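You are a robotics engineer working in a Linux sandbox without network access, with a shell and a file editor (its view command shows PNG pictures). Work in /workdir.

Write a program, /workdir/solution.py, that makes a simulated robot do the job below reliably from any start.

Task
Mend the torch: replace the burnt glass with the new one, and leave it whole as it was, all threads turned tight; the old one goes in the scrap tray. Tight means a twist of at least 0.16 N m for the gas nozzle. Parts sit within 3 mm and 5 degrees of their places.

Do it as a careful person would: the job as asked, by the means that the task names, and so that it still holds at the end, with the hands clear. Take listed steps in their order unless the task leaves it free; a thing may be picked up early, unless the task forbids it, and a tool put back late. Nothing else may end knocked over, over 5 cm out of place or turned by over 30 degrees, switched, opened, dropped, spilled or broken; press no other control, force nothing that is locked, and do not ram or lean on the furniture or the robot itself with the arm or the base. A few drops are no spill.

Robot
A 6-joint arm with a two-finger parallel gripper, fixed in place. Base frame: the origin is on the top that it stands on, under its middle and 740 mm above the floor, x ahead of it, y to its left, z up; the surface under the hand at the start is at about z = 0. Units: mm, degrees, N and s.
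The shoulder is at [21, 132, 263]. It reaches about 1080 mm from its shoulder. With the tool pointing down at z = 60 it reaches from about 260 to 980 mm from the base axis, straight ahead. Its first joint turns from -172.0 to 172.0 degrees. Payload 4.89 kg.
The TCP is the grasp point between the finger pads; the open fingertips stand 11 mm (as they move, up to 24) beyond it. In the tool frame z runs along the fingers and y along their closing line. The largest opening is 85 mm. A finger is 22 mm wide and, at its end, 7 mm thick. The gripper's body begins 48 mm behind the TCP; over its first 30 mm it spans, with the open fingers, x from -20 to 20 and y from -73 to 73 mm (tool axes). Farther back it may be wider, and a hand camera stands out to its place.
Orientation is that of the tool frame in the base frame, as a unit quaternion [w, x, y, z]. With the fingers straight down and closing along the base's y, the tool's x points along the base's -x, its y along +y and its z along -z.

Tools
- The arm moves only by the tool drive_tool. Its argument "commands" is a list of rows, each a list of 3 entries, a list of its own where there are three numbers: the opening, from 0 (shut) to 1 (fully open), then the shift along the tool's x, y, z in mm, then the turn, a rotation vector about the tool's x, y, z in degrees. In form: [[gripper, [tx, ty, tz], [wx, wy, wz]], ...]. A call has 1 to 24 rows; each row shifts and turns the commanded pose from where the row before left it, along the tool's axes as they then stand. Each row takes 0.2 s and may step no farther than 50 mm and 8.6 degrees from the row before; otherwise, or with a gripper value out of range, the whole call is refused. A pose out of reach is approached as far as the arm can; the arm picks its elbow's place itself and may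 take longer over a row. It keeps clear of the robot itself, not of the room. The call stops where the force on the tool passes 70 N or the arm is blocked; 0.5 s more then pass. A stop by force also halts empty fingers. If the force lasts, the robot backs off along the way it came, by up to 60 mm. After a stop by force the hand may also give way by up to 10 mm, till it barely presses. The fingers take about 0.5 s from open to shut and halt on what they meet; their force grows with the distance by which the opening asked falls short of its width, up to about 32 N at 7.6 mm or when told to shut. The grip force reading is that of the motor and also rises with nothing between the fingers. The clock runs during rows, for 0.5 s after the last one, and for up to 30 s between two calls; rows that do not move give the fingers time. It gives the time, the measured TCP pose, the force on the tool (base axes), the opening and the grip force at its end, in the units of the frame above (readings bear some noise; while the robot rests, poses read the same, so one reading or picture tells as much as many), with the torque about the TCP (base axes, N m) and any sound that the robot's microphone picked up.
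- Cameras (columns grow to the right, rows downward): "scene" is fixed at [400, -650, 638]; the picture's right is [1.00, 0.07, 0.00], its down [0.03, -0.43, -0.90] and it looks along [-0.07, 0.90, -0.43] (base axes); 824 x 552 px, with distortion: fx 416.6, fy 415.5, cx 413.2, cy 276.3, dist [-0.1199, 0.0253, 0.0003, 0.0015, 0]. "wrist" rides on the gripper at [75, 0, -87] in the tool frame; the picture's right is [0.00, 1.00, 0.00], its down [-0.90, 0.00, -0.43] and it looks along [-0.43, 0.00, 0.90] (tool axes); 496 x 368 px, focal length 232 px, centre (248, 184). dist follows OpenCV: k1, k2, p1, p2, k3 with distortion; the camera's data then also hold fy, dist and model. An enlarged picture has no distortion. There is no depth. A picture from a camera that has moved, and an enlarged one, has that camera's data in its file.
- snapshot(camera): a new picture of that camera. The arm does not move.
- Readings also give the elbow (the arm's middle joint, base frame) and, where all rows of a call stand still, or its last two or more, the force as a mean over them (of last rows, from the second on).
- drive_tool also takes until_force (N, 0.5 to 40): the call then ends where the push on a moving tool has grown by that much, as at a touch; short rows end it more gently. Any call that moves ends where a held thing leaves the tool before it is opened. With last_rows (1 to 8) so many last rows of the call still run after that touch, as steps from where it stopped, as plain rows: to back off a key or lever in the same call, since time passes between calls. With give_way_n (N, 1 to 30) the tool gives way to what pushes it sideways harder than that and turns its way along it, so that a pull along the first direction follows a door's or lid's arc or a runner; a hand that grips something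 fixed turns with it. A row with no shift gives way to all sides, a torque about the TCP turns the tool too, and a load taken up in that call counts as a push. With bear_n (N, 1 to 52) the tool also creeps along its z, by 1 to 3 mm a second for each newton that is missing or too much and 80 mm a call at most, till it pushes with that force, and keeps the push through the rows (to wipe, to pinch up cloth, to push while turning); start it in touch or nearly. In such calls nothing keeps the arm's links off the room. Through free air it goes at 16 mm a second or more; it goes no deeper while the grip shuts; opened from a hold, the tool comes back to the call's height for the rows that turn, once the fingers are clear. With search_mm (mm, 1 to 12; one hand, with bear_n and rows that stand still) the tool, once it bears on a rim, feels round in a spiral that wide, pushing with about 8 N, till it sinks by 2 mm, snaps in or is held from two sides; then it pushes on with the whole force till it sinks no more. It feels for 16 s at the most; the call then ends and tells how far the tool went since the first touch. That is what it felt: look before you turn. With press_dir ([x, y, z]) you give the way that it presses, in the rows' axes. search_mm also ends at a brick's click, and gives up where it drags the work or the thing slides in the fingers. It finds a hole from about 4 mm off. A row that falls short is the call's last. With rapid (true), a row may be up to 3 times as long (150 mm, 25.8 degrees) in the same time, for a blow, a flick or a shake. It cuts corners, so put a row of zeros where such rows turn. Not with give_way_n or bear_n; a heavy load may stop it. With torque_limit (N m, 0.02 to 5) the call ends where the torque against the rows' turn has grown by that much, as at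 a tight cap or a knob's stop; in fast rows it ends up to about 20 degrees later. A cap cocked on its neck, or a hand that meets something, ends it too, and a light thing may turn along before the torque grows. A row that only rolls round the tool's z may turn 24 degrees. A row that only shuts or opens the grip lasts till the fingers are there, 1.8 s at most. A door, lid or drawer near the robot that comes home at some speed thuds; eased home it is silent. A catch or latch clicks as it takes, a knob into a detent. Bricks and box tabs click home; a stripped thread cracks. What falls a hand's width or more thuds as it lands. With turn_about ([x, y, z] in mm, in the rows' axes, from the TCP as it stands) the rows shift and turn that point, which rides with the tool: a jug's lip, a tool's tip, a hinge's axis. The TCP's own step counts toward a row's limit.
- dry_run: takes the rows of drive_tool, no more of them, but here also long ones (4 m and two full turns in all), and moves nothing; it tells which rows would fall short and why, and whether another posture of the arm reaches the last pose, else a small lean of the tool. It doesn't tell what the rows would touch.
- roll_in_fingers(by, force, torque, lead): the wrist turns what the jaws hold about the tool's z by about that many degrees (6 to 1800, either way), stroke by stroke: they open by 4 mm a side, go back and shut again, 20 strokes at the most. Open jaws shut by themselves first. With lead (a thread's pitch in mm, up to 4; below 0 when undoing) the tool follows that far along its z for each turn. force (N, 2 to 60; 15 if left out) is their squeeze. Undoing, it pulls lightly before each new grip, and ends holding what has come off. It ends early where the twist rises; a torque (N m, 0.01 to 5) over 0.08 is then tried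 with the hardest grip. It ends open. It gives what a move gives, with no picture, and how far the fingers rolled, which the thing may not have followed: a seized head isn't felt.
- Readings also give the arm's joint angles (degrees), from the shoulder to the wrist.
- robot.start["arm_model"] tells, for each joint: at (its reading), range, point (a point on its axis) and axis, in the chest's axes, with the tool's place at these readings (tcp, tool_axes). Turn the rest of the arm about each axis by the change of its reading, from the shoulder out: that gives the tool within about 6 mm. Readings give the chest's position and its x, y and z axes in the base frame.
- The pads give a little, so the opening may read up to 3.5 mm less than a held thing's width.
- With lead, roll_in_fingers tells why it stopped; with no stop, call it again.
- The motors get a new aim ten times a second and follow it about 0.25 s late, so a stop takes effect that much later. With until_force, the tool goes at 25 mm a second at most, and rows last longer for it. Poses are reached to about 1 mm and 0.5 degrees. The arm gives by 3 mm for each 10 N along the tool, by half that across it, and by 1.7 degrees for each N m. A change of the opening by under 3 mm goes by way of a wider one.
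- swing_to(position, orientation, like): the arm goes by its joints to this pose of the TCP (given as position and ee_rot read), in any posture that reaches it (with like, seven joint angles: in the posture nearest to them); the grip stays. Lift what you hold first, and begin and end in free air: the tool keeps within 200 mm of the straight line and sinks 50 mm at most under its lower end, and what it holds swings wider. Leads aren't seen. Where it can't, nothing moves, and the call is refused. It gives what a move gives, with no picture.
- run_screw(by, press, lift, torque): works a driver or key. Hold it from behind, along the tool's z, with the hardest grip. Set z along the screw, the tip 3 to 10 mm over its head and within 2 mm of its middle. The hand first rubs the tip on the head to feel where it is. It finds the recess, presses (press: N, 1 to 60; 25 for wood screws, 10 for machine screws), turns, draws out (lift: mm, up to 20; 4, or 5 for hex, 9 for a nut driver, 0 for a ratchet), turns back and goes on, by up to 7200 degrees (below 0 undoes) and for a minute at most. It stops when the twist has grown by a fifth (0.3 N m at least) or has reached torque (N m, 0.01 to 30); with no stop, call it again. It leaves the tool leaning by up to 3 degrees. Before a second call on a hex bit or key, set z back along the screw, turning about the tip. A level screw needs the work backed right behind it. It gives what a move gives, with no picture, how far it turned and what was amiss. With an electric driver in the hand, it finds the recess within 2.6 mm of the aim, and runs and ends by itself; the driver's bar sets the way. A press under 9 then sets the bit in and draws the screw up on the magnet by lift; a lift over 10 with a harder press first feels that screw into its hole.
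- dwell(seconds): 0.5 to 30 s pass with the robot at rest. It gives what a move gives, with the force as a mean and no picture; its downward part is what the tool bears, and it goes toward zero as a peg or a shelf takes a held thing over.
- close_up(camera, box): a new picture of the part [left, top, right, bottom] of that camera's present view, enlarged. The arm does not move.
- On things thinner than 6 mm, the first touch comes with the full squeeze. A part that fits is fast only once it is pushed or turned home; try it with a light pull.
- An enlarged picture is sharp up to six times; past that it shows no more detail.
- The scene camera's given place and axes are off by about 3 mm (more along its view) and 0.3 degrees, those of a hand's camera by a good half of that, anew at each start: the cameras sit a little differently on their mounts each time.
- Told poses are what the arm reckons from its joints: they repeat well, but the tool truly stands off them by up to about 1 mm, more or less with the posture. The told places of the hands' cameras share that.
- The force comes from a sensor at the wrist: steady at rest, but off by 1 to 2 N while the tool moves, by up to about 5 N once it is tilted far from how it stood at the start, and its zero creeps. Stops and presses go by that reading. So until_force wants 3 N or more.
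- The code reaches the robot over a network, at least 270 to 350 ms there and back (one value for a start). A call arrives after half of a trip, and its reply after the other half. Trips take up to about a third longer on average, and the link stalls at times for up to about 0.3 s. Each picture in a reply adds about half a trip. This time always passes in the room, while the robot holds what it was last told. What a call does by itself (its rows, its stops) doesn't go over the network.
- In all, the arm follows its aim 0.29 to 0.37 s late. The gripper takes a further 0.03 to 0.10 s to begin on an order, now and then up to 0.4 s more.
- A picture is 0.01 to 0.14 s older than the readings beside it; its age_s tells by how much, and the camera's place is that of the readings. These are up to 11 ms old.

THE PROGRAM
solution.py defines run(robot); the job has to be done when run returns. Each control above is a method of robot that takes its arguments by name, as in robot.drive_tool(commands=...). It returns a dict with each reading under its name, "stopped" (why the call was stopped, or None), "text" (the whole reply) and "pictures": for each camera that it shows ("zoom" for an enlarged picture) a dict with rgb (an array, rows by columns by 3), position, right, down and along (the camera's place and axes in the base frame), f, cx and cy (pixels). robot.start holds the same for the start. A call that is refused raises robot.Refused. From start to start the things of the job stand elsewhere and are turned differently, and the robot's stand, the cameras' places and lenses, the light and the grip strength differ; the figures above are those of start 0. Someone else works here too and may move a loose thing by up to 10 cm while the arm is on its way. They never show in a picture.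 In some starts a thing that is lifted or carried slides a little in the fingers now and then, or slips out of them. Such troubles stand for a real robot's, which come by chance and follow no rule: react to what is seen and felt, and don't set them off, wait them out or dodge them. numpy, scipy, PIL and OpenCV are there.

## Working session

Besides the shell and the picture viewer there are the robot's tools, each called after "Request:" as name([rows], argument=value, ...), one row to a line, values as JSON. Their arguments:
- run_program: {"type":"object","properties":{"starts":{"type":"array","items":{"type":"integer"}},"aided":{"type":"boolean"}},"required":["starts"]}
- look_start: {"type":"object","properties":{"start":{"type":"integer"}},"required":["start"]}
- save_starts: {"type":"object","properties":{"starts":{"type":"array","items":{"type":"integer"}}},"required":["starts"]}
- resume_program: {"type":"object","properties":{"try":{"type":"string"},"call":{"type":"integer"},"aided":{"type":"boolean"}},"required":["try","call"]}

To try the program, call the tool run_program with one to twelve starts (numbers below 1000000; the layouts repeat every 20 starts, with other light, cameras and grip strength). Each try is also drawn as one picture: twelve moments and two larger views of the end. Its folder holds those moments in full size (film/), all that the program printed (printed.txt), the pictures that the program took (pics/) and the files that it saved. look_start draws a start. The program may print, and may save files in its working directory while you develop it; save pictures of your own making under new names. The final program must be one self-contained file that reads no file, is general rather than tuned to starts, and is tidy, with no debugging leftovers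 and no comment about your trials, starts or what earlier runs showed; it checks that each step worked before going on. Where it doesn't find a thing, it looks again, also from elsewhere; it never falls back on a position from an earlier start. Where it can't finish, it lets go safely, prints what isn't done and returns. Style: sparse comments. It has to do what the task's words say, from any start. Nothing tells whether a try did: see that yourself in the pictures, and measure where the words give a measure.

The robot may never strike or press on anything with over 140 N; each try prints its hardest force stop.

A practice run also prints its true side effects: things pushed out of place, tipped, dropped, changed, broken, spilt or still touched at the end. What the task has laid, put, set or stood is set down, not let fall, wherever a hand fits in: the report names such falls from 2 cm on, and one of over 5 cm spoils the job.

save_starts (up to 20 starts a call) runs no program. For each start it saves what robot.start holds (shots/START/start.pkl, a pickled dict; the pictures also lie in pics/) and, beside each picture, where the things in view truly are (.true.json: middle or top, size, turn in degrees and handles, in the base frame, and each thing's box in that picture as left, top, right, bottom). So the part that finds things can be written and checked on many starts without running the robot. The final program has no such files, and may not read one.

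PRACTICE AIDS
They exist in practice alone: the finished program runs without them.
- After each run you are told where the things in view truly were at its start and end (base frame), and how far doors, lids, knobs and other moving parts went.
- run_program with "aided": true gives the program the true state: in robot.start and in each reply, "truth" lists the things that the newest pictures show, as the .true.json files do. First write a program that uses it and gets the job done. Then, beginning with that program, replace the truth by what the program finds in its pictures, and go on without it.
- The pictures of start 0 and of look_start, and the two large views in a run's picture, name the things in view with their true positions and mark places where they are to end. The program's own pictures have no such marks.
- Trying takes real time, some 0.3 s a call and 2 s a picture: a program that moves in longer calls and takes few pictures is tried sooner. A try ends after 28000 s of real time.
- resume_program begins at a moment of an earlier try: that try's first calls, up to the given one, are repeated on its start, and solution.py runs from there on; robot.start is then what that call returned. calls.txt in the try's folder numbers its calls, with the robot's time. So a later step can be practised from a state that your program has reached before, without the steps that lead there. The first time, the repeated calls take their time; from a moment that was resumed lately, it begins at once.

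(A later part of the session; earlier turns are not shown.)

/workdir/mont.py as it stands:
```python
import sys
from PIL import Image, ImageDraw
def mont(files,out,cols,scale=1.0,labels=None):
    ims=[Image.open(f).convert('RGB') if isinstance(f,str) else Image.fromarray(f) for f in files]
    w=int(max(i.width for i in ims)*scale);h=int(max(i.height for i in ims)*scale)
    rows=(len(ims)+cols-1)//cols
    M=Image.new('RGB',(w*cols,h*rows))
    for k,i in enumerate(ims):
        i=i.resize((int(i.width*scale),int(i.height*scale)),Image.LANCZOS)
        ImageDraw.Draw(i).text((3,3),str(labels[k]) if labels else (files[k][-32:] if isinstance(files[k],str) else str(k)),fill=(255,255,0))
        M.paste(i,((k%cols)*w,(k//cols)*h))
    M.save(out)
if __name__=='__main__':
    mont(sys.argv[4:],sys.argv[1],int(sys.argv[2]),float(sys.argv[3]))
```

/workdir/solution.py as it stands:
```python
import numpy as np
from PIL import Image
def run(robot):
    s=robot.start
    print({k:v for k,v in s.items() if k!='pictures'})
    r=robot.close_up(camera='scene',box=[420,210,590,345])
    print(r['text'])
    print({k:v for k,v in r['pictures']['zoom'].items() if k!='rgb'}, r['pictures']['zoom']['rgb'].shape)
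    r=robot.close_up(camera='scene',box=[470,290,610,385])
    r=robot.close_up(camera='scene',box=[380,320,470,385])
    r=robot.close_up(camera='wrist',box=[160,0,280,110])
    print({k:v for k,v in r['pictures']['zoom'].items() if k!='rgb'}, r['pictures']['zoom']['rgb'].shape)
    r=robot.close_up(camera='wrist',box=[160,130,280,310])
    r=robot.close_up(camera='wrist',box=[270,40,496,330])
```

View /workdir/v/s1.png

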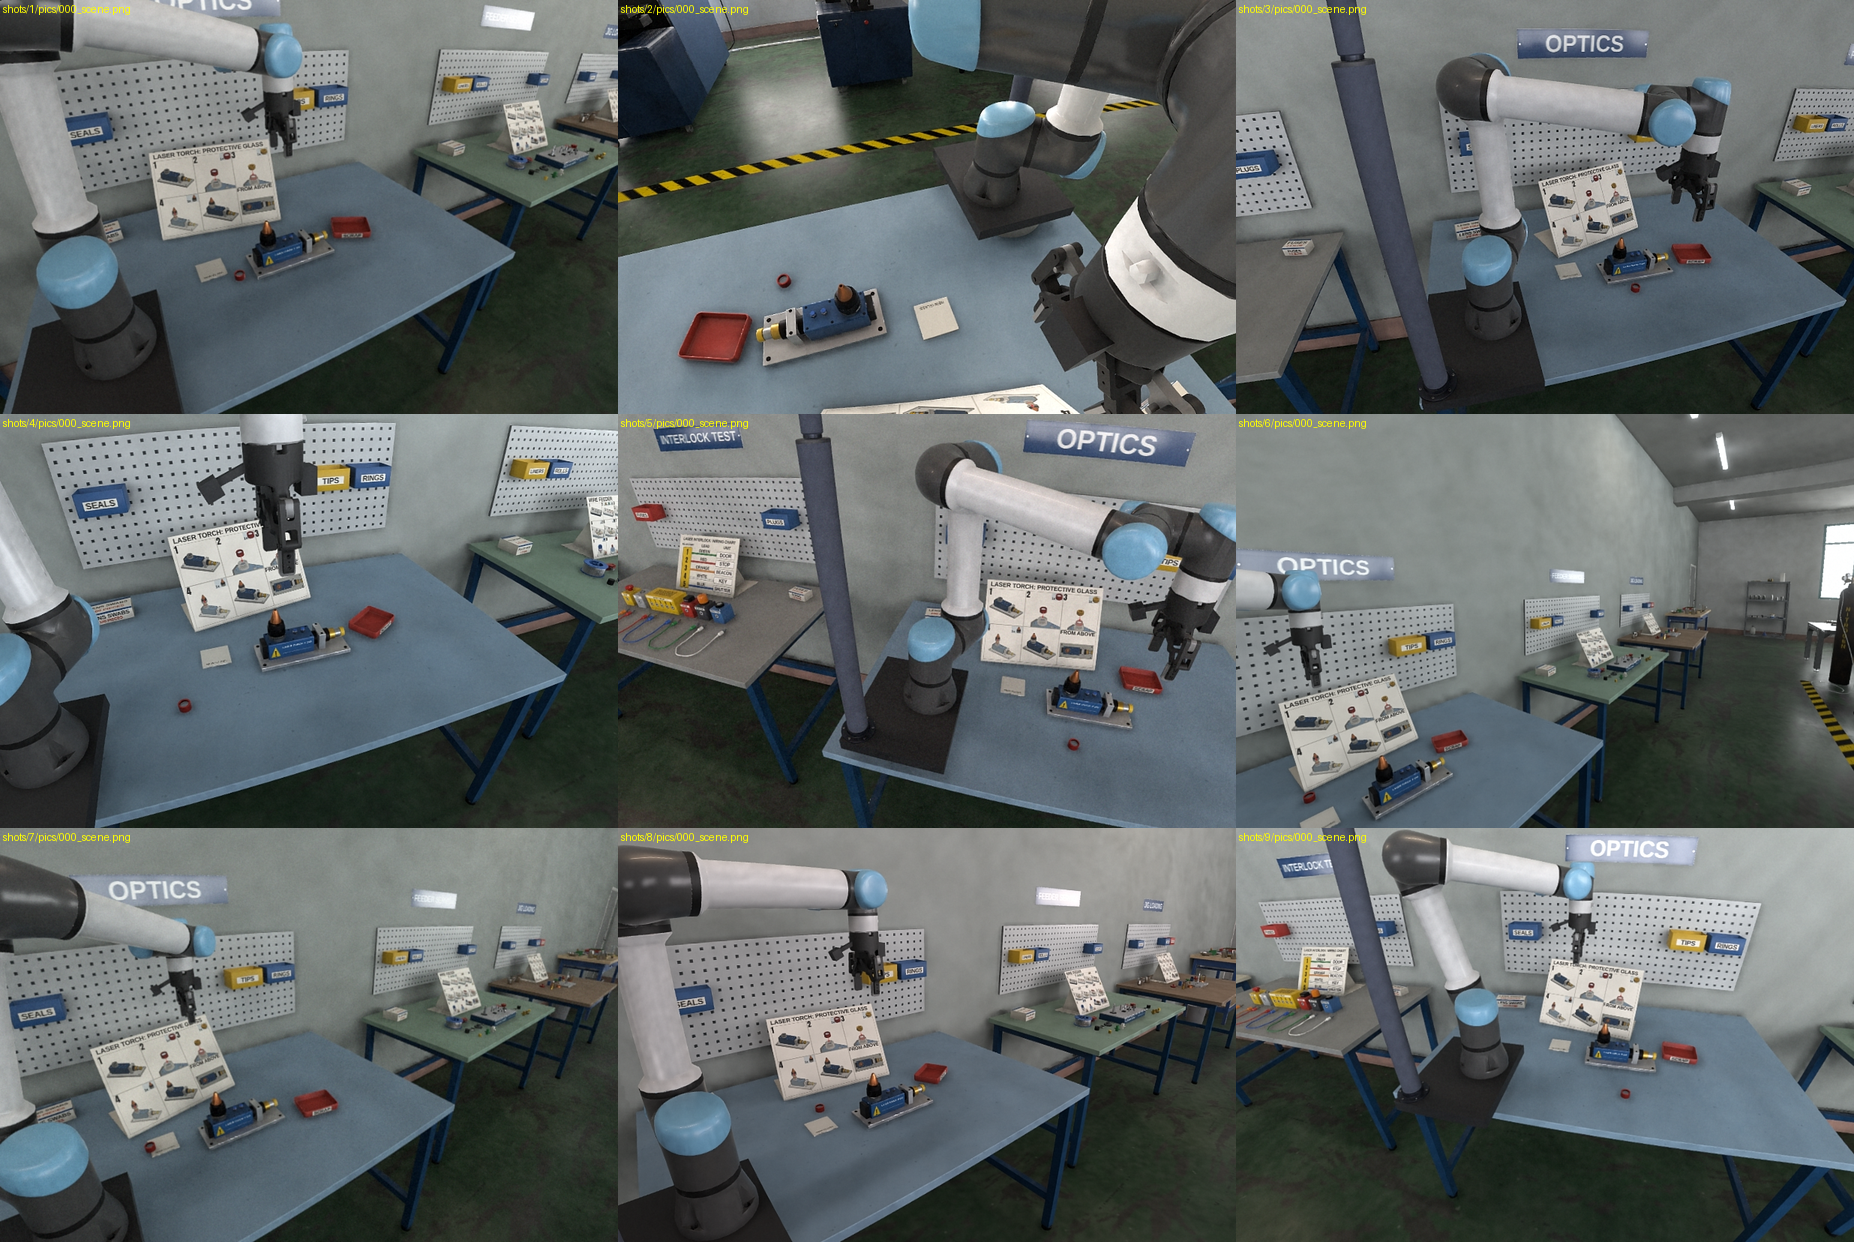

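View /workdir/v/s2.png

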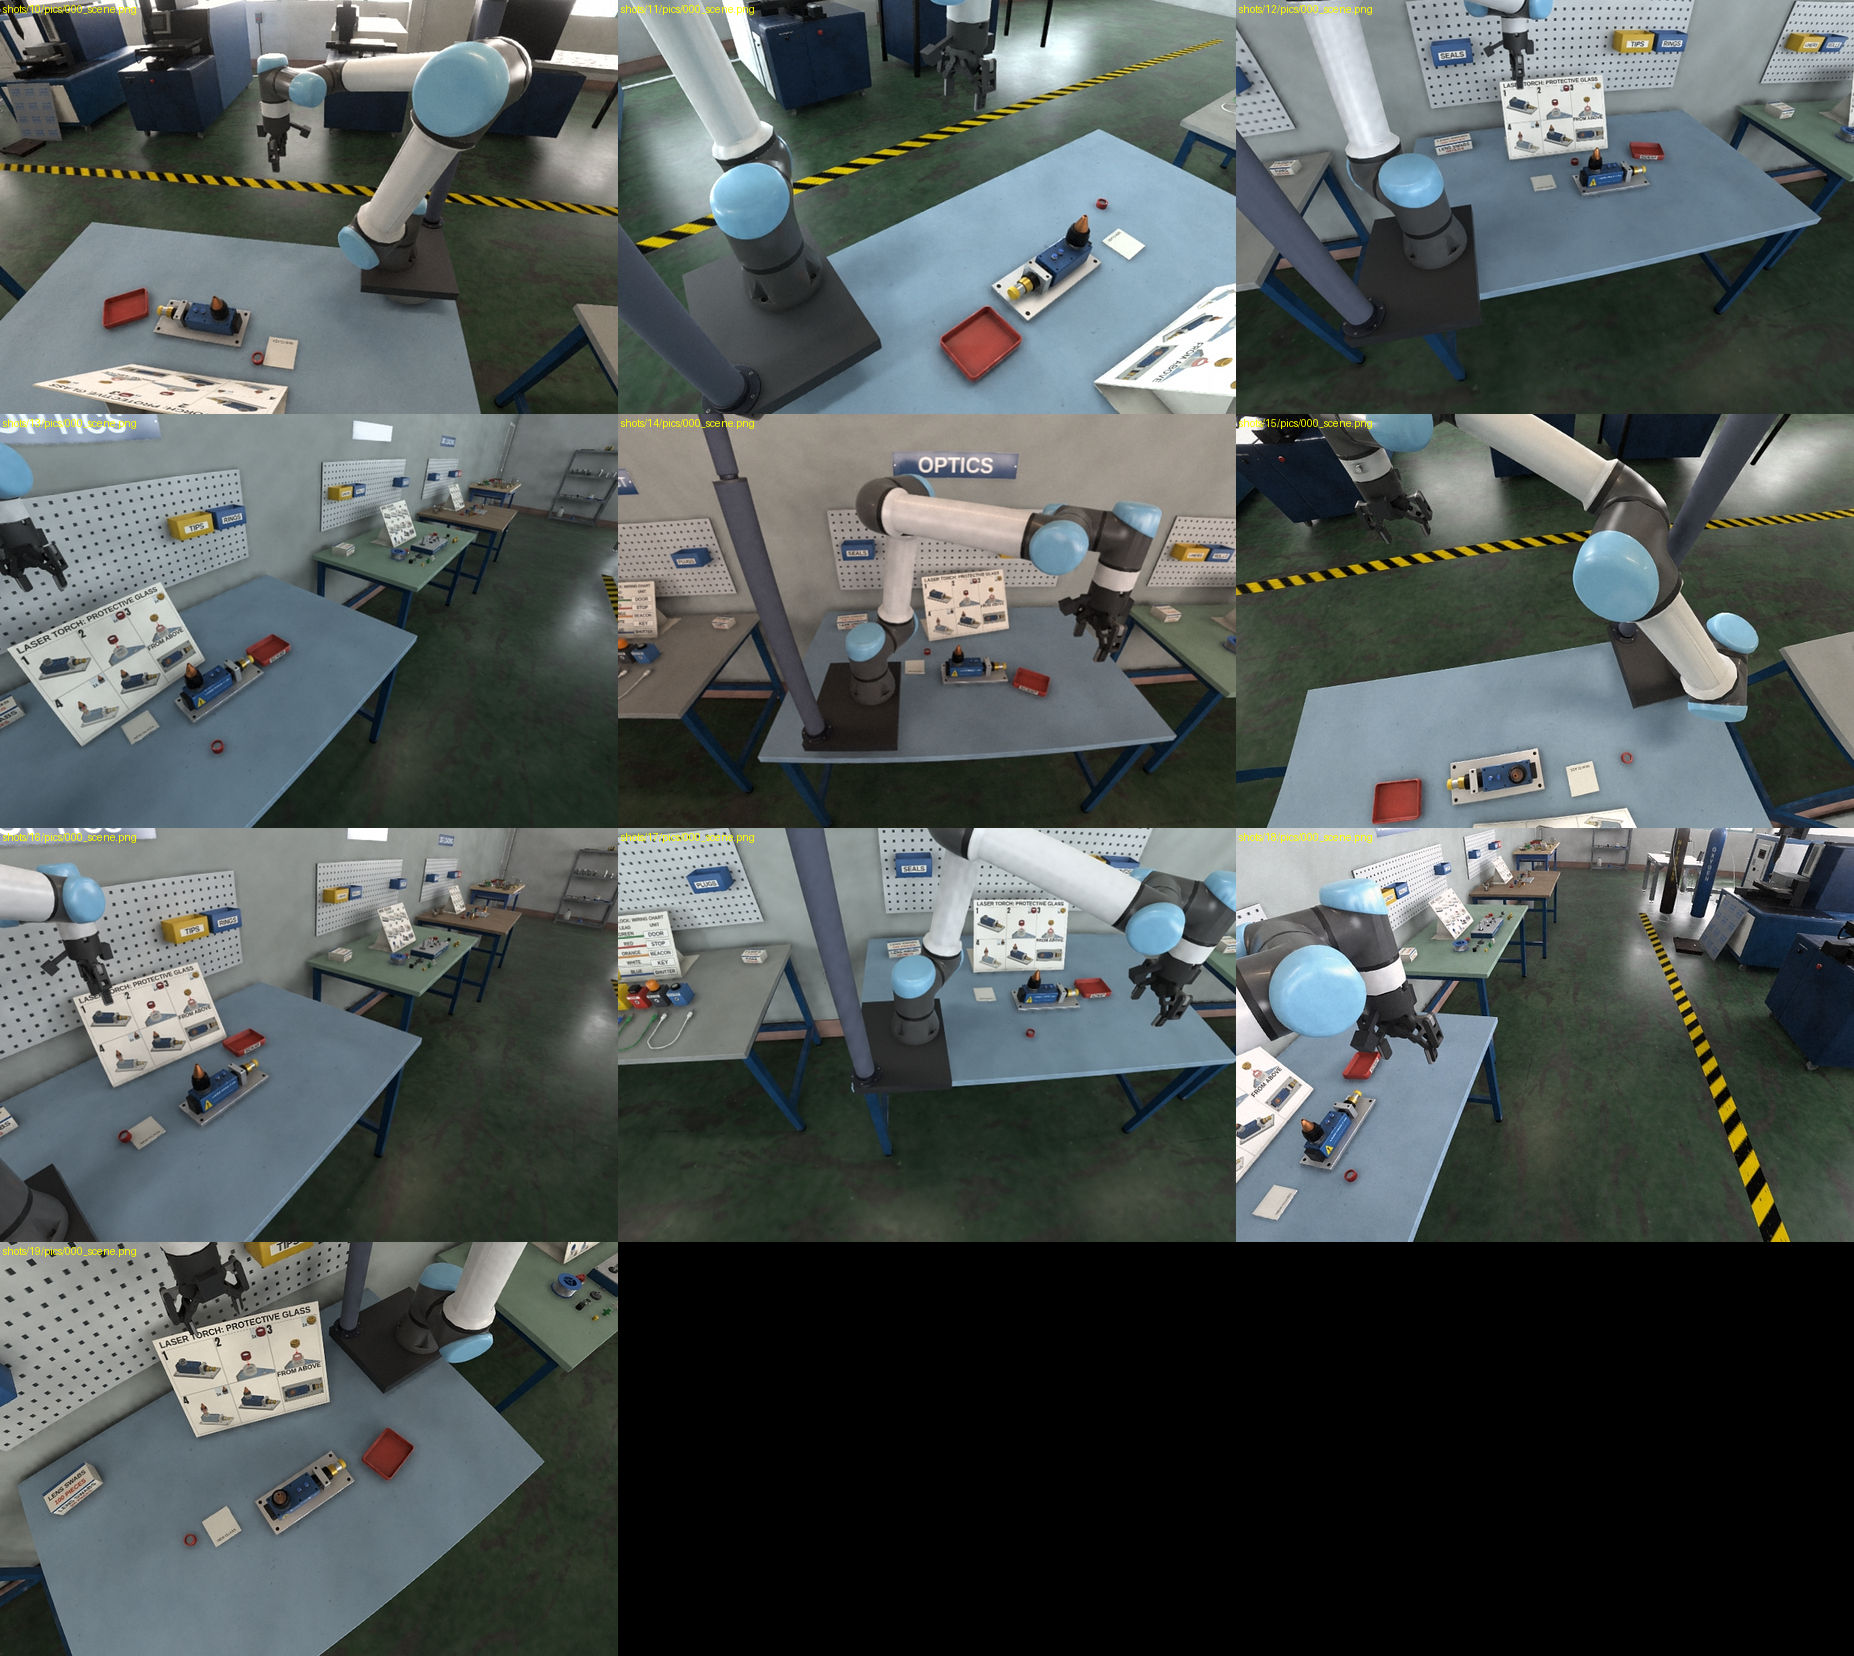

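View /workdir/v/w.png

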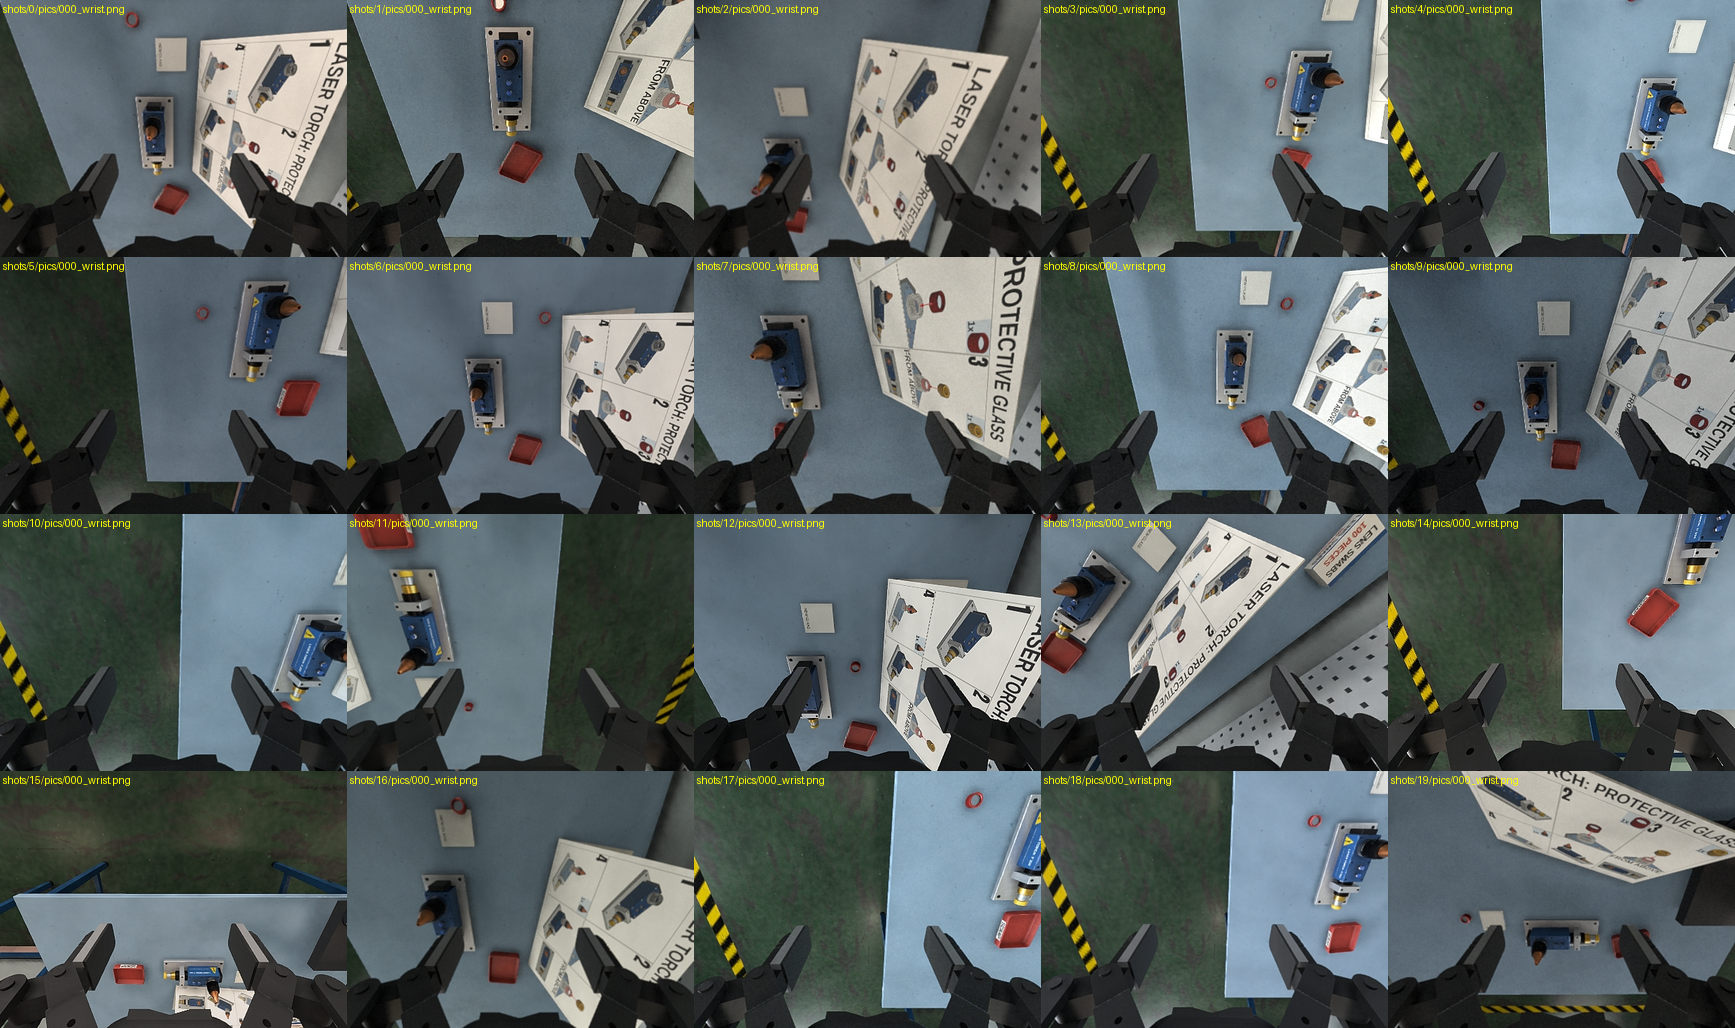

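```bash
cd /workdir; cat > lib0.py <<'E'
import numpy as np, cv2
from scipy.spatial.transform import Rotation as Rot
DOWN=np.diag([-1.,1,-1])
def rot_of(r):
    w,x,y,z=r['ee_rot']; return Rot.from_quat([x,y,z,w]).as_matrix()
def down(yaw): return Rot.from_euler('z',yaw,degrees=True).as_matrix()@DOWN
class Arm:
    def __init__(s,robot):
        s.r=robot; s.last=robot.start; s.g=1.0 if robot.start.get('gripper_width',85)>80 else 0.0
    def take(s,r,tag=''):
        if 'position' in r: s.last=r
        print('##',tag,r['text'].split('joint angles')[0].replace('\n',' | '), 'J',r.get('joint angles'), '|', r['text'].split('chest axes')[-1][52:].replace('\n',' | '), 'stopped',r['stopped'])
        return r
    @property
    def p(s): return np.array(s.last['position'],float)
    @property
    def R(s): return rot_of(s.last)
    def rows(s,p,R,step=45,astep=8):
        p0,R0=s.p,s.R
        rv=Rot.from_matrix(R0.T@R).as_rotvec(degrees=True)
        n=int(max(1,np.ceil(np.linalg.norm(p-p0)/step),np.ceil(np.linalg.norm(rv)/astep)))
        out=[]
        for i in range(n):
            Ri=R0@Rot.from_rotvec(rv*i/n,degrees=True).as_matrix()
            out.append([s.g,(Ri.T@(p-p0)/n).tolist(),(rv/n).tolist()])
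        return out
    def go(s,p,R=None,step=45,**k):
        R=s.R if R is None else (down(R) if np.isscalar(R) else R)
        rows=s.rows(np.array(p,float),R,step)
        for i in range(0,len(rows),24):
            r=s.take(s.r.drive_tool(commands=rows[i:i+24],**k),'go %s'%np.round(p,1))
            if r['stopped']: break
        return r
    def grip(s,g):
        s.g=g
        return s.take(s.r.drive_tool(commands=[[g,[0,0,0],[0,0,0]]]*2),'grip')
    def zoom(s,P,half=45):
        c=s.r.snapshot(camera='wrist')['pictures']['wrist']
        d=np.array(P)-c['position'];z=d@c['along']
        u=c['cx']+c['f']*(d@c['right'])/z;v=c['cy']+c['f']*(d@c['down'])/z
        h=half*c['f']/z
        return s.r.close_up(camera='wrist',box=[int(max(0,u-h*1.35)),int(max(0,v-h)),int(min(496,u+h*1.35)),int(min(368,v+h))])
def truth(r,name):
    for t in r.get('truth',[]):
        if t['name']==name: return t
E
cat lib0.py > solution.py; cat >> solution.py <<'E'
def run(robot):
    a=Arm(robot)
    n=np.array(truth(robot.start,'gas nozzle')['centre'])
    r=a.go([n[0],n[1],230],0); print(r.keys(), r['pictures'].keys())
    a.zoom(n+[0,0,5],50)
    a.go([n[0],n[1],180],0)
    a.zoom(n+[0,0,5],50)
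    a.go([n[0],n[1],108],0,until_force=10)
    a.grip(0)
    robot.snapshot(camera='wrist')
    robot.close_up(camera='scene',box=[470,270,560,370])
    r=a.take(robot.roll_in_fingers(by=-1080,lead=-2,force=30),'roll'); print(r['text']); print(r.get('truth'))
    robot.snapshot(camera='wrist')
    robot.close_up(camera='scene',box=[470,270,560,370])
E
```

```text
(no output)
```

Request:
run_program(starts=[0], aided=true)

```text
start 0: the program ran to its end; ended at 78 s after 13 calls; force stops 0; side effects: none; picture: runs/003_start0/film.png
truly, at the start (base frame, mm): new glass middle [322.0, 162.0, 9.0], turned -28.0 degrees; gas nozzle middle [570.0, 205.0, 116.0], turned 0.0 degrees; scrap top [928.0, 248.0, 4.0], turned -28.0 degrees; leaflet middle [577.0, 426.0, 133.0], turned 0.0 degrees
truly, at the end (base frame, mm): new glass middle [322.0, 162.0, 9.0], turned -28.0 degrees; gas nozzle middle [570.0, 205.0, 119.0], turned -19.0 degrees; scrap top [928.0, 248.0, 4.0], turned -28.0 degrees; leaflet middle [577.0, 426.0, 133.0], turned 0.0 degrees; scrap tray middle [928.0, 248.0, 13.0], turned -28.0 degrees
'stopped', 'text', 'time', 'position', 'ee_rot', 'wrist_force', 'wrist_torque', 'gripper_width', 'grip_force', 'joint angles', 'elbow', "joints allow a turn about the tool's z of", 'chest position', 'chest axes', 'truth', 'pictures']) dict_keys([])
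## go [570. 205. 180.] time: 4.3 | position: [569.7, 204.8, 180.1] | ee_rot: [0.0, -0.001, 1.0, 0.0] | wrist_force: [-0.1, 0.3, 0.0] | wrist_torque: [-0.04, 0.0, 0.01] | gripper_width: 85.2 | grip_force: 0.0 |  J [7.8, 17.5, 0.0, 111.4, 129.0, 90.0, 7.7] | ] stopped None
## go [570. 205. 108.] time: 9.2 | position: [569.5, 204.9, 108.0] | ee_rot: [0.0, 0.003, 1.0, 0.0] | wrist_force: [-0.2, 0.1, 0.1] | wrist_torque: [-0.02, -0.01, 0.02] | gripper_width: 85.2 | grip_force: 0.0 |  J [7.8, 24.9, 0.0, 114.7, 139.6, 90.0, 8.2] | ] stopped None
## grip time: 11.1 | position: [569.8, 205.5, 108.5] | ee_rot: [0.001, 0.003, 1.0, 0.0] | wrist_force: [-0.7, 0.4, 2.7] | mean force: [-0.4, 0.74, 1.82] | wrist_torque: [-0.01, 0.02, 0.02] | gripper_width: 48.4 | grip_force: 31.9 |  J [7.8, 24.8, 0.0, 114.7, 139.6, 90.0, 8.2] | 0, 1.0]] stopped None
## roll time: 77.3 | position: [570.6, 205.3, 112.0] | ee_rot: [-0.001, 0.985, -0.174, 0.002] | wrist_force: [0.2, -0.1, -0.1] | mean force: [0.23, -0.09, -0.09] | wrist_torque: [0.0, 0.04, 0.0] | gripper_width: 71.6 | grip_force: 0.0 |  J [7.8, 24.4, 0.0, 114.7, 139.4, 90.0, -152.2] | ] | fingers rolled: -701.0 | strokes: 6 stopped None
time: 77.3
position: [570.6, 205.3, 112.0]
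ee_rot: [-0.001, 0.985, -0.174, 0.002]
wrist_force: [0.2, -0.1, -0.1]
mean force: [0.23, -0.09, -0.09]
wrist_torque: [0.0, 0.04, 0.0]
gripper_width: 71.6
grip_force: 0.0
joint angles: [7.8, 24.4, 0.0, 114.7, 139.4, 90.0, -152.2]
elbow: [233.0, 31.2, 650.0]
chest position: [0.0, -0.0, 263.1]
chest axes: [[1.0, 0.0, 0.0], [0.0, 1.0, 0.0], [0.0, 0.0, 1.0]]
fingers rolled: -701.0
strokes: 6
[{'name': 'new glass', 'centre': [322.0, 162.0, 9.0], 'size': [30.0, 30.0, 18.0], 'yaw': -28.0, 'tilt': 0, 'foot_top_z': [0.0, 18.0]}, {'name': 'gas nozzle', 'centre': [570.0, 205.0, 119.0], 'size': [48.0, 48.0, 72.0], 'yaw': -19.0, 'tilt': 0, 'foot_top_z': [83.0, 155.0]}, {'name': 'scrap', 'top': [928.0, 248.0, 4.0], 'size': [124.0, 94.0], 'yaw': -28.0}, {'name': 'leaflet', 'centre': [577.0, 426.0, 133.0], 'size': [420.0, 193.0, 265.0], 'yaw': 0.0, 'tilt': 0, 'foot_top_z': [0.0, 265.0]}, {'name': 'scrap tray', 'centre': [928.0, 248.0, 13.0], 'size': [130.0, 100.0, 25.0], 'yaw': -28.0, 'tilt': 0, 'foot_top_z': [0.0, 25.0]}]
```

```bash
cd /workdir; ls runs/003_start0/pics; head -3 runs/003_start0/printed.txt; cat runs/003_start0/calls.txt; python3 mont.py v/a.png 3 1 runs/003_start0/pics/00[1-9]*.png runs/003_start0/pics/01*.png
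```

```text
000_scene.json
000_scene.png
000_wrist.json
000_wrist.png
002_wrist.json
002_wrist.png
003_zoom.json
003_zoom.png
005_wrist.json
005_wrist.png
006_zoom.json
006_zoom.png
011_wrist.json
011_wrist.png
012_zoom.json
012_zoom.png
015_wrist.json
015_wrist.png
016_zoom.json
016_zoom.png
## go [570. 205. 230.] time: 1.9 | position: [570.1, 204.6, 229.9] | ee_rot: [0.0, -0.001, 1.0, 0.0] | wrist_force: [0.2, 0.3, 0.1] | wrist_torque: [-0.06, 0.03, 0.02] | gripper_width: 85.2 | grip_force: 0.1 |  J [7.8, 13.4, 0.0, 108.1, 121.4, 90.0, 7.7] | 0, 1.0]] stopped None
dict_keys(['stopped', 'text', 'time', 'position', 'ee_rot', 'wrist_force', 'wrist_torque', 'gripper_width', 'grip_force', 'joint angles', 'elbow', "joints allow a turn about the tool's z of", 'chest position', 'chest axes', 'truth', 'pictures']) dict_keys([])
## go [570. 205. 180.] time: 4.3 | position: [569.7, 204.8, 180.1] | ee_rot: [0.0, -0.001, 1.0, 0.0] | wrist_force: [-0.1, 0.3, 0.0] | wrist_torque: [-0.04, 0.0, 0.01] | gripper_width: 85.2 | grip_force: 0.0 |  J [7.8, 17.5, 0.0, 111.4, 129.0, 90.0, 7.7] | ] stopped None
1 1.9 s drive_tool
2 2.2 s snapshot
3 2.7 s close_up
4 4.3 s drive_tool
5 4.7 s snapshot
6 5.2 s close_up
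7 9.2 s drive_tool
8 11.1 s drive_tool
9 11.4 s snapshot
10 11.9 s close_up
11 77.3 s roll_in_fingers
12 77.7 s snapshot
13 78.2 s close_up
```

View /workdir/v/a.png

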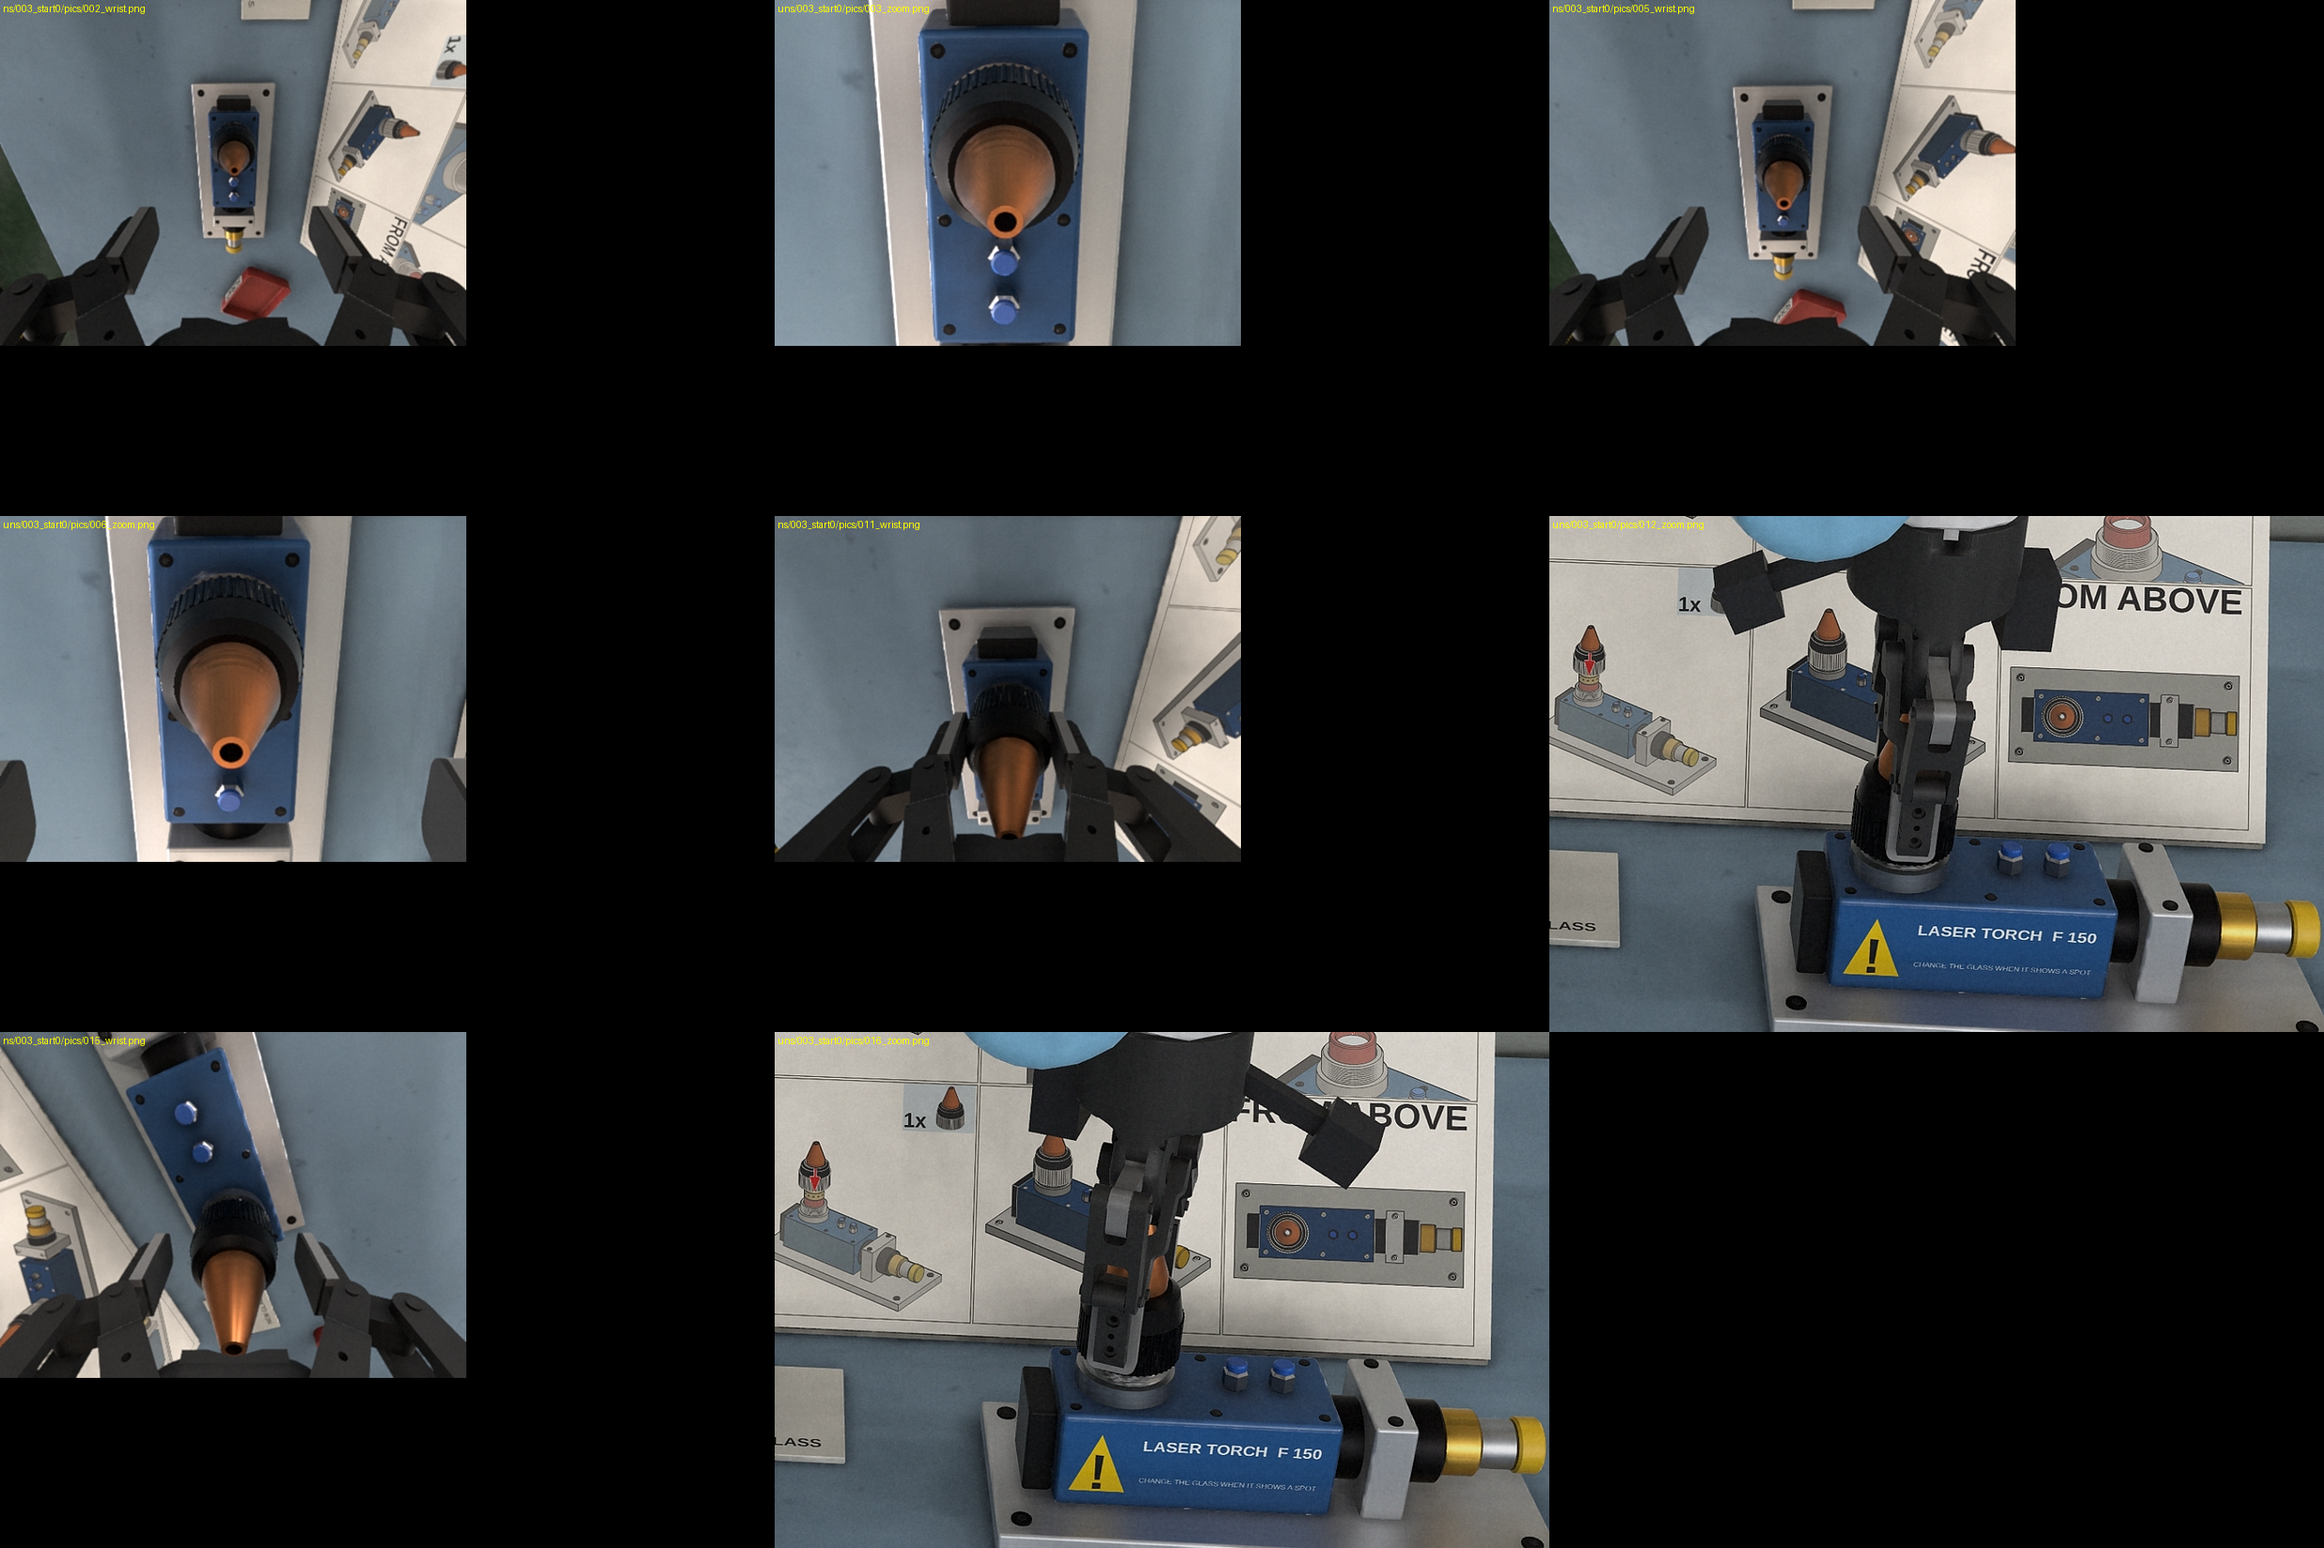

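```bash
cd /workdir; cat lib0.py > solution.py; cat >> solution.py <<'E'
def run(robot):
    a=Arm(robot)
    n=np.array([570,205,116.])
    for k in range(4):
        r=a.take(robot.roll_in_fingers(by=-1080,lead=-1.5,force=30),'roll'); print(truth(r,'gas nozzle'))
        if r['gripper_width']<52: break
    a.g=0
    robot.close_up(camera='scene',box=[470,270,560,370])
    r=a.go(a.p+[0,0,70],until_force=10)
    print(r['truth'])
    robot.close_up(camera='scene',box=[470,270,560,370])
    a.go([570,60,190],100); a.go([570,60,60],0)
    r=a.go([570,60,15],0,until_force=5)
    print(r['truth'])
    a.grip(1)
    a.go([570,60,190],0)
    a.go([570,205,190],0)
    r=a.zoom([570,205,100],35); print(r['truth'])
    robot.close_up(camera='scene',box=[480,300,540,360])
E
```

```text
(no output)
```

Request:
resume_program(try="003_start0", call=11, aided=true)

```text
start 0: the program ran to its end; ended at 146 s after 13 calls; force stops 0; side effects: none; picture: runs/004_start0/film.png
truly, at the start (base frame, mm): new glass middle [322.0, 162.0, 9.0], turned -28.0 degrees; gas nozzle middle [570.0, 205.0, 116.0], turned 0.0 degrees; scrap top [928.0, 248.0, 4.0], turned -28.0 degrees; leaflet middle [577.0, 426.0, 133.0], turned 0.0 degrees
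truly, at the end (base frame, mm): new glass middle [322.0, 162.0, 9.0], turned -28.0 degrees; brass gas ring middle [570.0, 205.0, 103.0], turned 0.0 degrees; gas nozzle middle [569.0, 60.0, 36.0], turned 2.0 degrees; burnt glass middle [570.0, 205.0, 91.0], turned 0.0 degrees; scrap top [928.0, 248.0, 4.0], turned -28.0 degrees; leaflet middle [577.0, 426.0, 133.0], turned 0.0 degrees; scrap tray middle [928.0, 248.0, 13.0], turned -28.0 degrees
ring', 'centre': [570.0, 205.0, 103.0], 'size': [30.0, 30.0, 18.0], 'yaw': 0.0, 'tilt': 0, 'foot_top_z': [95.0, 112.0]}, {'name': 'gas nozzle', 'centre': [569.0, 60.0, 36.0], 'size': [48.0, 48.0, 72.0], 'yaw': 1.0, 'tilt': 0, 'foot_top_z': [0.0, 72.0]}, {'name': 'burnt glass', 'centre': [570.0, 205.0, 91.0], 'size': [30.0, 30.0, 18.0], 'yaw': 0.0, 'tilt': 0, 'foot_top_z': [82.0, 100.0]}, {'name': 'scrap', 'top': [928.0, 248.0, 4.0], 'size': [124.0, 94.0], 'yaw': -28.0}, {'name': 'leaflet', 'centre': [577.0, 426.0, 133.0], 'size': [420.0, 193.0, 265.0], 'yaw': 0.0, 'tilt': 0, 'foot_top_z': [0.0, 265.0]}, {'name': 'scrap tray', 'centre': [928.0, 248.0, 13.0], 'size': [130.0, 100.0, 25.0], 'yaw': -28.0, 'tilt': 0, 'foot_top_z': [0.0, 25.0]}]
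## grip time: 141.1 | position: [570.1, 60.2, 29.6] | ee_rot: [0.0, 0.003, 1.0, 0.0] | wrist_force: [-0.1, 0.3, 0.0] | mean force: [-0.13, 0.15, -0.15] | wrist_torque: [-0.04, 0.0, 0.0] | gripper_width: 85.2 | grip_force: 0.1 |  J [-8.4, 31.8, 0.0, 122.2, 154.0, 90.0, -8.1] | ] stopped None
## go [570  60 190] time: 142.9 | position: [569.9, 59.8, 189.5] | ee_rot: [0.0, -0.002, 1.0, 0.0] | wrist_force: [0.2, 0.0, -0.3] | wrist_torque: [0.0, 0.03, -0.02] | gripper_width: 85.2 | grip_force: 0.1 |  J [-8.5, 12.4, 0.0, 116.6, 129.0, 90.0, -8.7] | ] stopped None
## go [570 205 190] time: 144.7 | position: [570.5, 204.8, 190.3] | ee_rot: [-0.001, -0.002, 1.0, -0.002] | wrist_force: [0.1, 0.2, -0.5] | wrist_torque: [0.01, 0.02, 0.0] | gripper_width: 85.2 | grip_force: 0.1 |  J [7.8, 16.7, 0.0, 110.6, 127.2, 90.2, 7.6] | 0, 1.0]] stopped None
[{'name': 'new glass', 'centre': [322.0, 162.0, 9.0], 'size': [30.0, 30.0, 18.0], 'yaw': -28.0, 'tilt': 0, 'foot_top_z': [0.0, 18.0]}, {'name': 'brass gas ring', 'centre': [570.0, 205.0, 103.0], 'size': [30.0, 30.0, 18.0], 'yaw': 0.0, 'tilt': 0, 'foot_top_z': [95.0, 112.0]}, {'name': 'gas nozzle', 'centre': [569.0, 60.0, 36.0], 'size': [48.0, 48.0, 72.0], 'yaw': 2.0, 'tilt': 0, 'foot_top_z': [0.0, 72.0]}, {'name': 'burnt glass', 'centre': [570.0, 205.0, 91.0], 'size': [30.0, 30.0, 18.0], 'yaw': 0.0, 'tilt': 0, 'foot_top_z': [82.0, 100.0]}, {'name': 'scrap', 'top': [928.0, 248.0, 4.0], 'size': [124.0, 94.0], 'yaw': -28.0}, {'name': 'leaflet', 'centre': [577.0, 426.0, 133.0], 'size': [420.0, 193.0, 265.0], 'yaw': 0.0, 'tilt': 0, 'foot_top_z': [0.0, 265.0]}, {'name': 'scrap tray', 'centre': [928.0, 248.0, 13.0], 'size': [130.0, 100.0, 25.0], 'yaw': -28.0, 'tilt': 0, 'foot_top_z': [0.0, 25.0]}]
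```

```bash
cd /workdir; ls runs/004_start0/pics | tr '\n' ' '; grep '^##' runs/004_start0/printed.txt | cut -c1-420; python3 mont.py v/a.png 2 0.9 $(ls runs/004_start0/pics/*zoom.png | tail -4)
```

```text
018_zoom.json 018_zoom.png 020_zoom.json 020_zoom.png 029_wrist.json 029_wrist.png 030_zoom.json 030_zoom.png 031_zoom.json 031_zoom.png ## roll time: 125.8 | position: [570.3, 205.5, 119.3] | ee_rot: [0.002, 0.984, -0.175, 0.001] | wrist_force: [0.2, 0.2, -1.5] | wrist_torque: [-0.03, 0.05, 0.0] | gripper_width: 48.4 | grip_force: 30.8 |  J [8.0, 23.7, 0.0, 114.2, 138.0, 90.3, -151.8] | ] | fingers rolled: -540.0 | strokes: 4 | stopped: it has come off its thread and is still held stopped it has come off its thread and is still held
## go [570.3 205.5 189.3] time: 130.2 | position: [570.0, 205.4, 189.3] | ee_rot: [0.002, 0.984, -0.175, 0.001] | wrist_force: [0.0, 0.3, -1.4] | wrist_torque: [-0.04, 0.03, -0.01] | gripper_width: 48.4 | grip_force: 31.6 |  J [8.0, 16.7, 0.0, 110.8, 127.6, 90.3, -151.8] | ] stopped None
## go [570  60 190] time: 133.3 | position: [569.9, 60.4, 190.4] | ee_rot: [0.0, 0.767, -0.641, 0.002] | wrist_force: [0.4, 0.2, -1.0] | wrist_torque: [-0.03, 0.07, 0.0] | gripper_width: 48.4 | grip_force: 31.9 |  J [-8.3, 12.2, 0.0, 116.8, 129.2, 90.1, -108.6] | ] stopped None
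## go [570  60  60] time: 136.9 | position: [570.2, 60.4, 60.6] | ee_rot: [0.001, 0.002, 1.0, 0.0] | wrist_force: [0.2, 0.3, -1.0] | wrist_torque: [-0.03, 0.05, 0.02] | gripper_width: 48.4 | grip_force: 31.7 |  J [-8.3, 27.5, 0.0, 121.9, 149.5, 90.0, -8.1] | ] stopped None
## go [570  60  15] time: 139.4 | position: [570.0, 60.2, 29.3] | ee_rot: [0.0, 0.003, 1.0, 0.0] | wrist_force: [-0.2, 0.3, -0.9] | wrist_torque: [-0.05, -0.02, 0.01] | gripper_width: 48.4 | grip_force: 31.6 |  J [-8.4, 31.9, 0.0, 122.2, 154.1, 90.0, -8.1] | ] | stopped in row 2: the force on the tool changed by as much as was asked; the commanded pose now lies on the row's line, as far along as the tool got stopped 
## grip time: 141.1 | position: [570.1, 60.2, 29.6] | ee_rot: [0.0, 0.003, 1.0, 0.0] | wrist_force: [-0.1, 0.3, 0.0] | mean force: [-0.13, 0.15, -0.15] | wrist_torque: [-0.04, 0.0, 0.0] | gripper_width: 85.2 | grip_force: 0.1 |  J [-8.4, 31.8, 0.0, 122.2, 154.0, 90.0, -8.1] | ] stopped None
## go [570  60 190] time: 142.9 | position: [569.9, 59.8, 189.5] | ee_rot: [0.0, -0.002, 1.0, 0.0] | wrist_force: [0.2, 0.0, -0.3] | wrist_torque: [0.0, 0.03, -0.02] | gripper_width: 85.2 | grip_force: 0.1 |  J [-8.5, 12.4, 0.0, 116.6, 129.0, 90.0, -8.7] | ] stopped None
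## go [570 205 190] time: 144.7 | position: [570.5, 204.8, 190.3] | ee_rot: [-0.001, -0.002, 1.0, -0.002] | wrist_force: [0.1, 0.2, -0.5] | wrist_torque: [0.01, 0.02, 0.0] | gripper_width: 85.2 | grip_force: 0.1 |  J [7.8, 16.7, 0.0, 110.6, 127.2, 90.2, 7.6] | 0, 1.0]] stopped None
```

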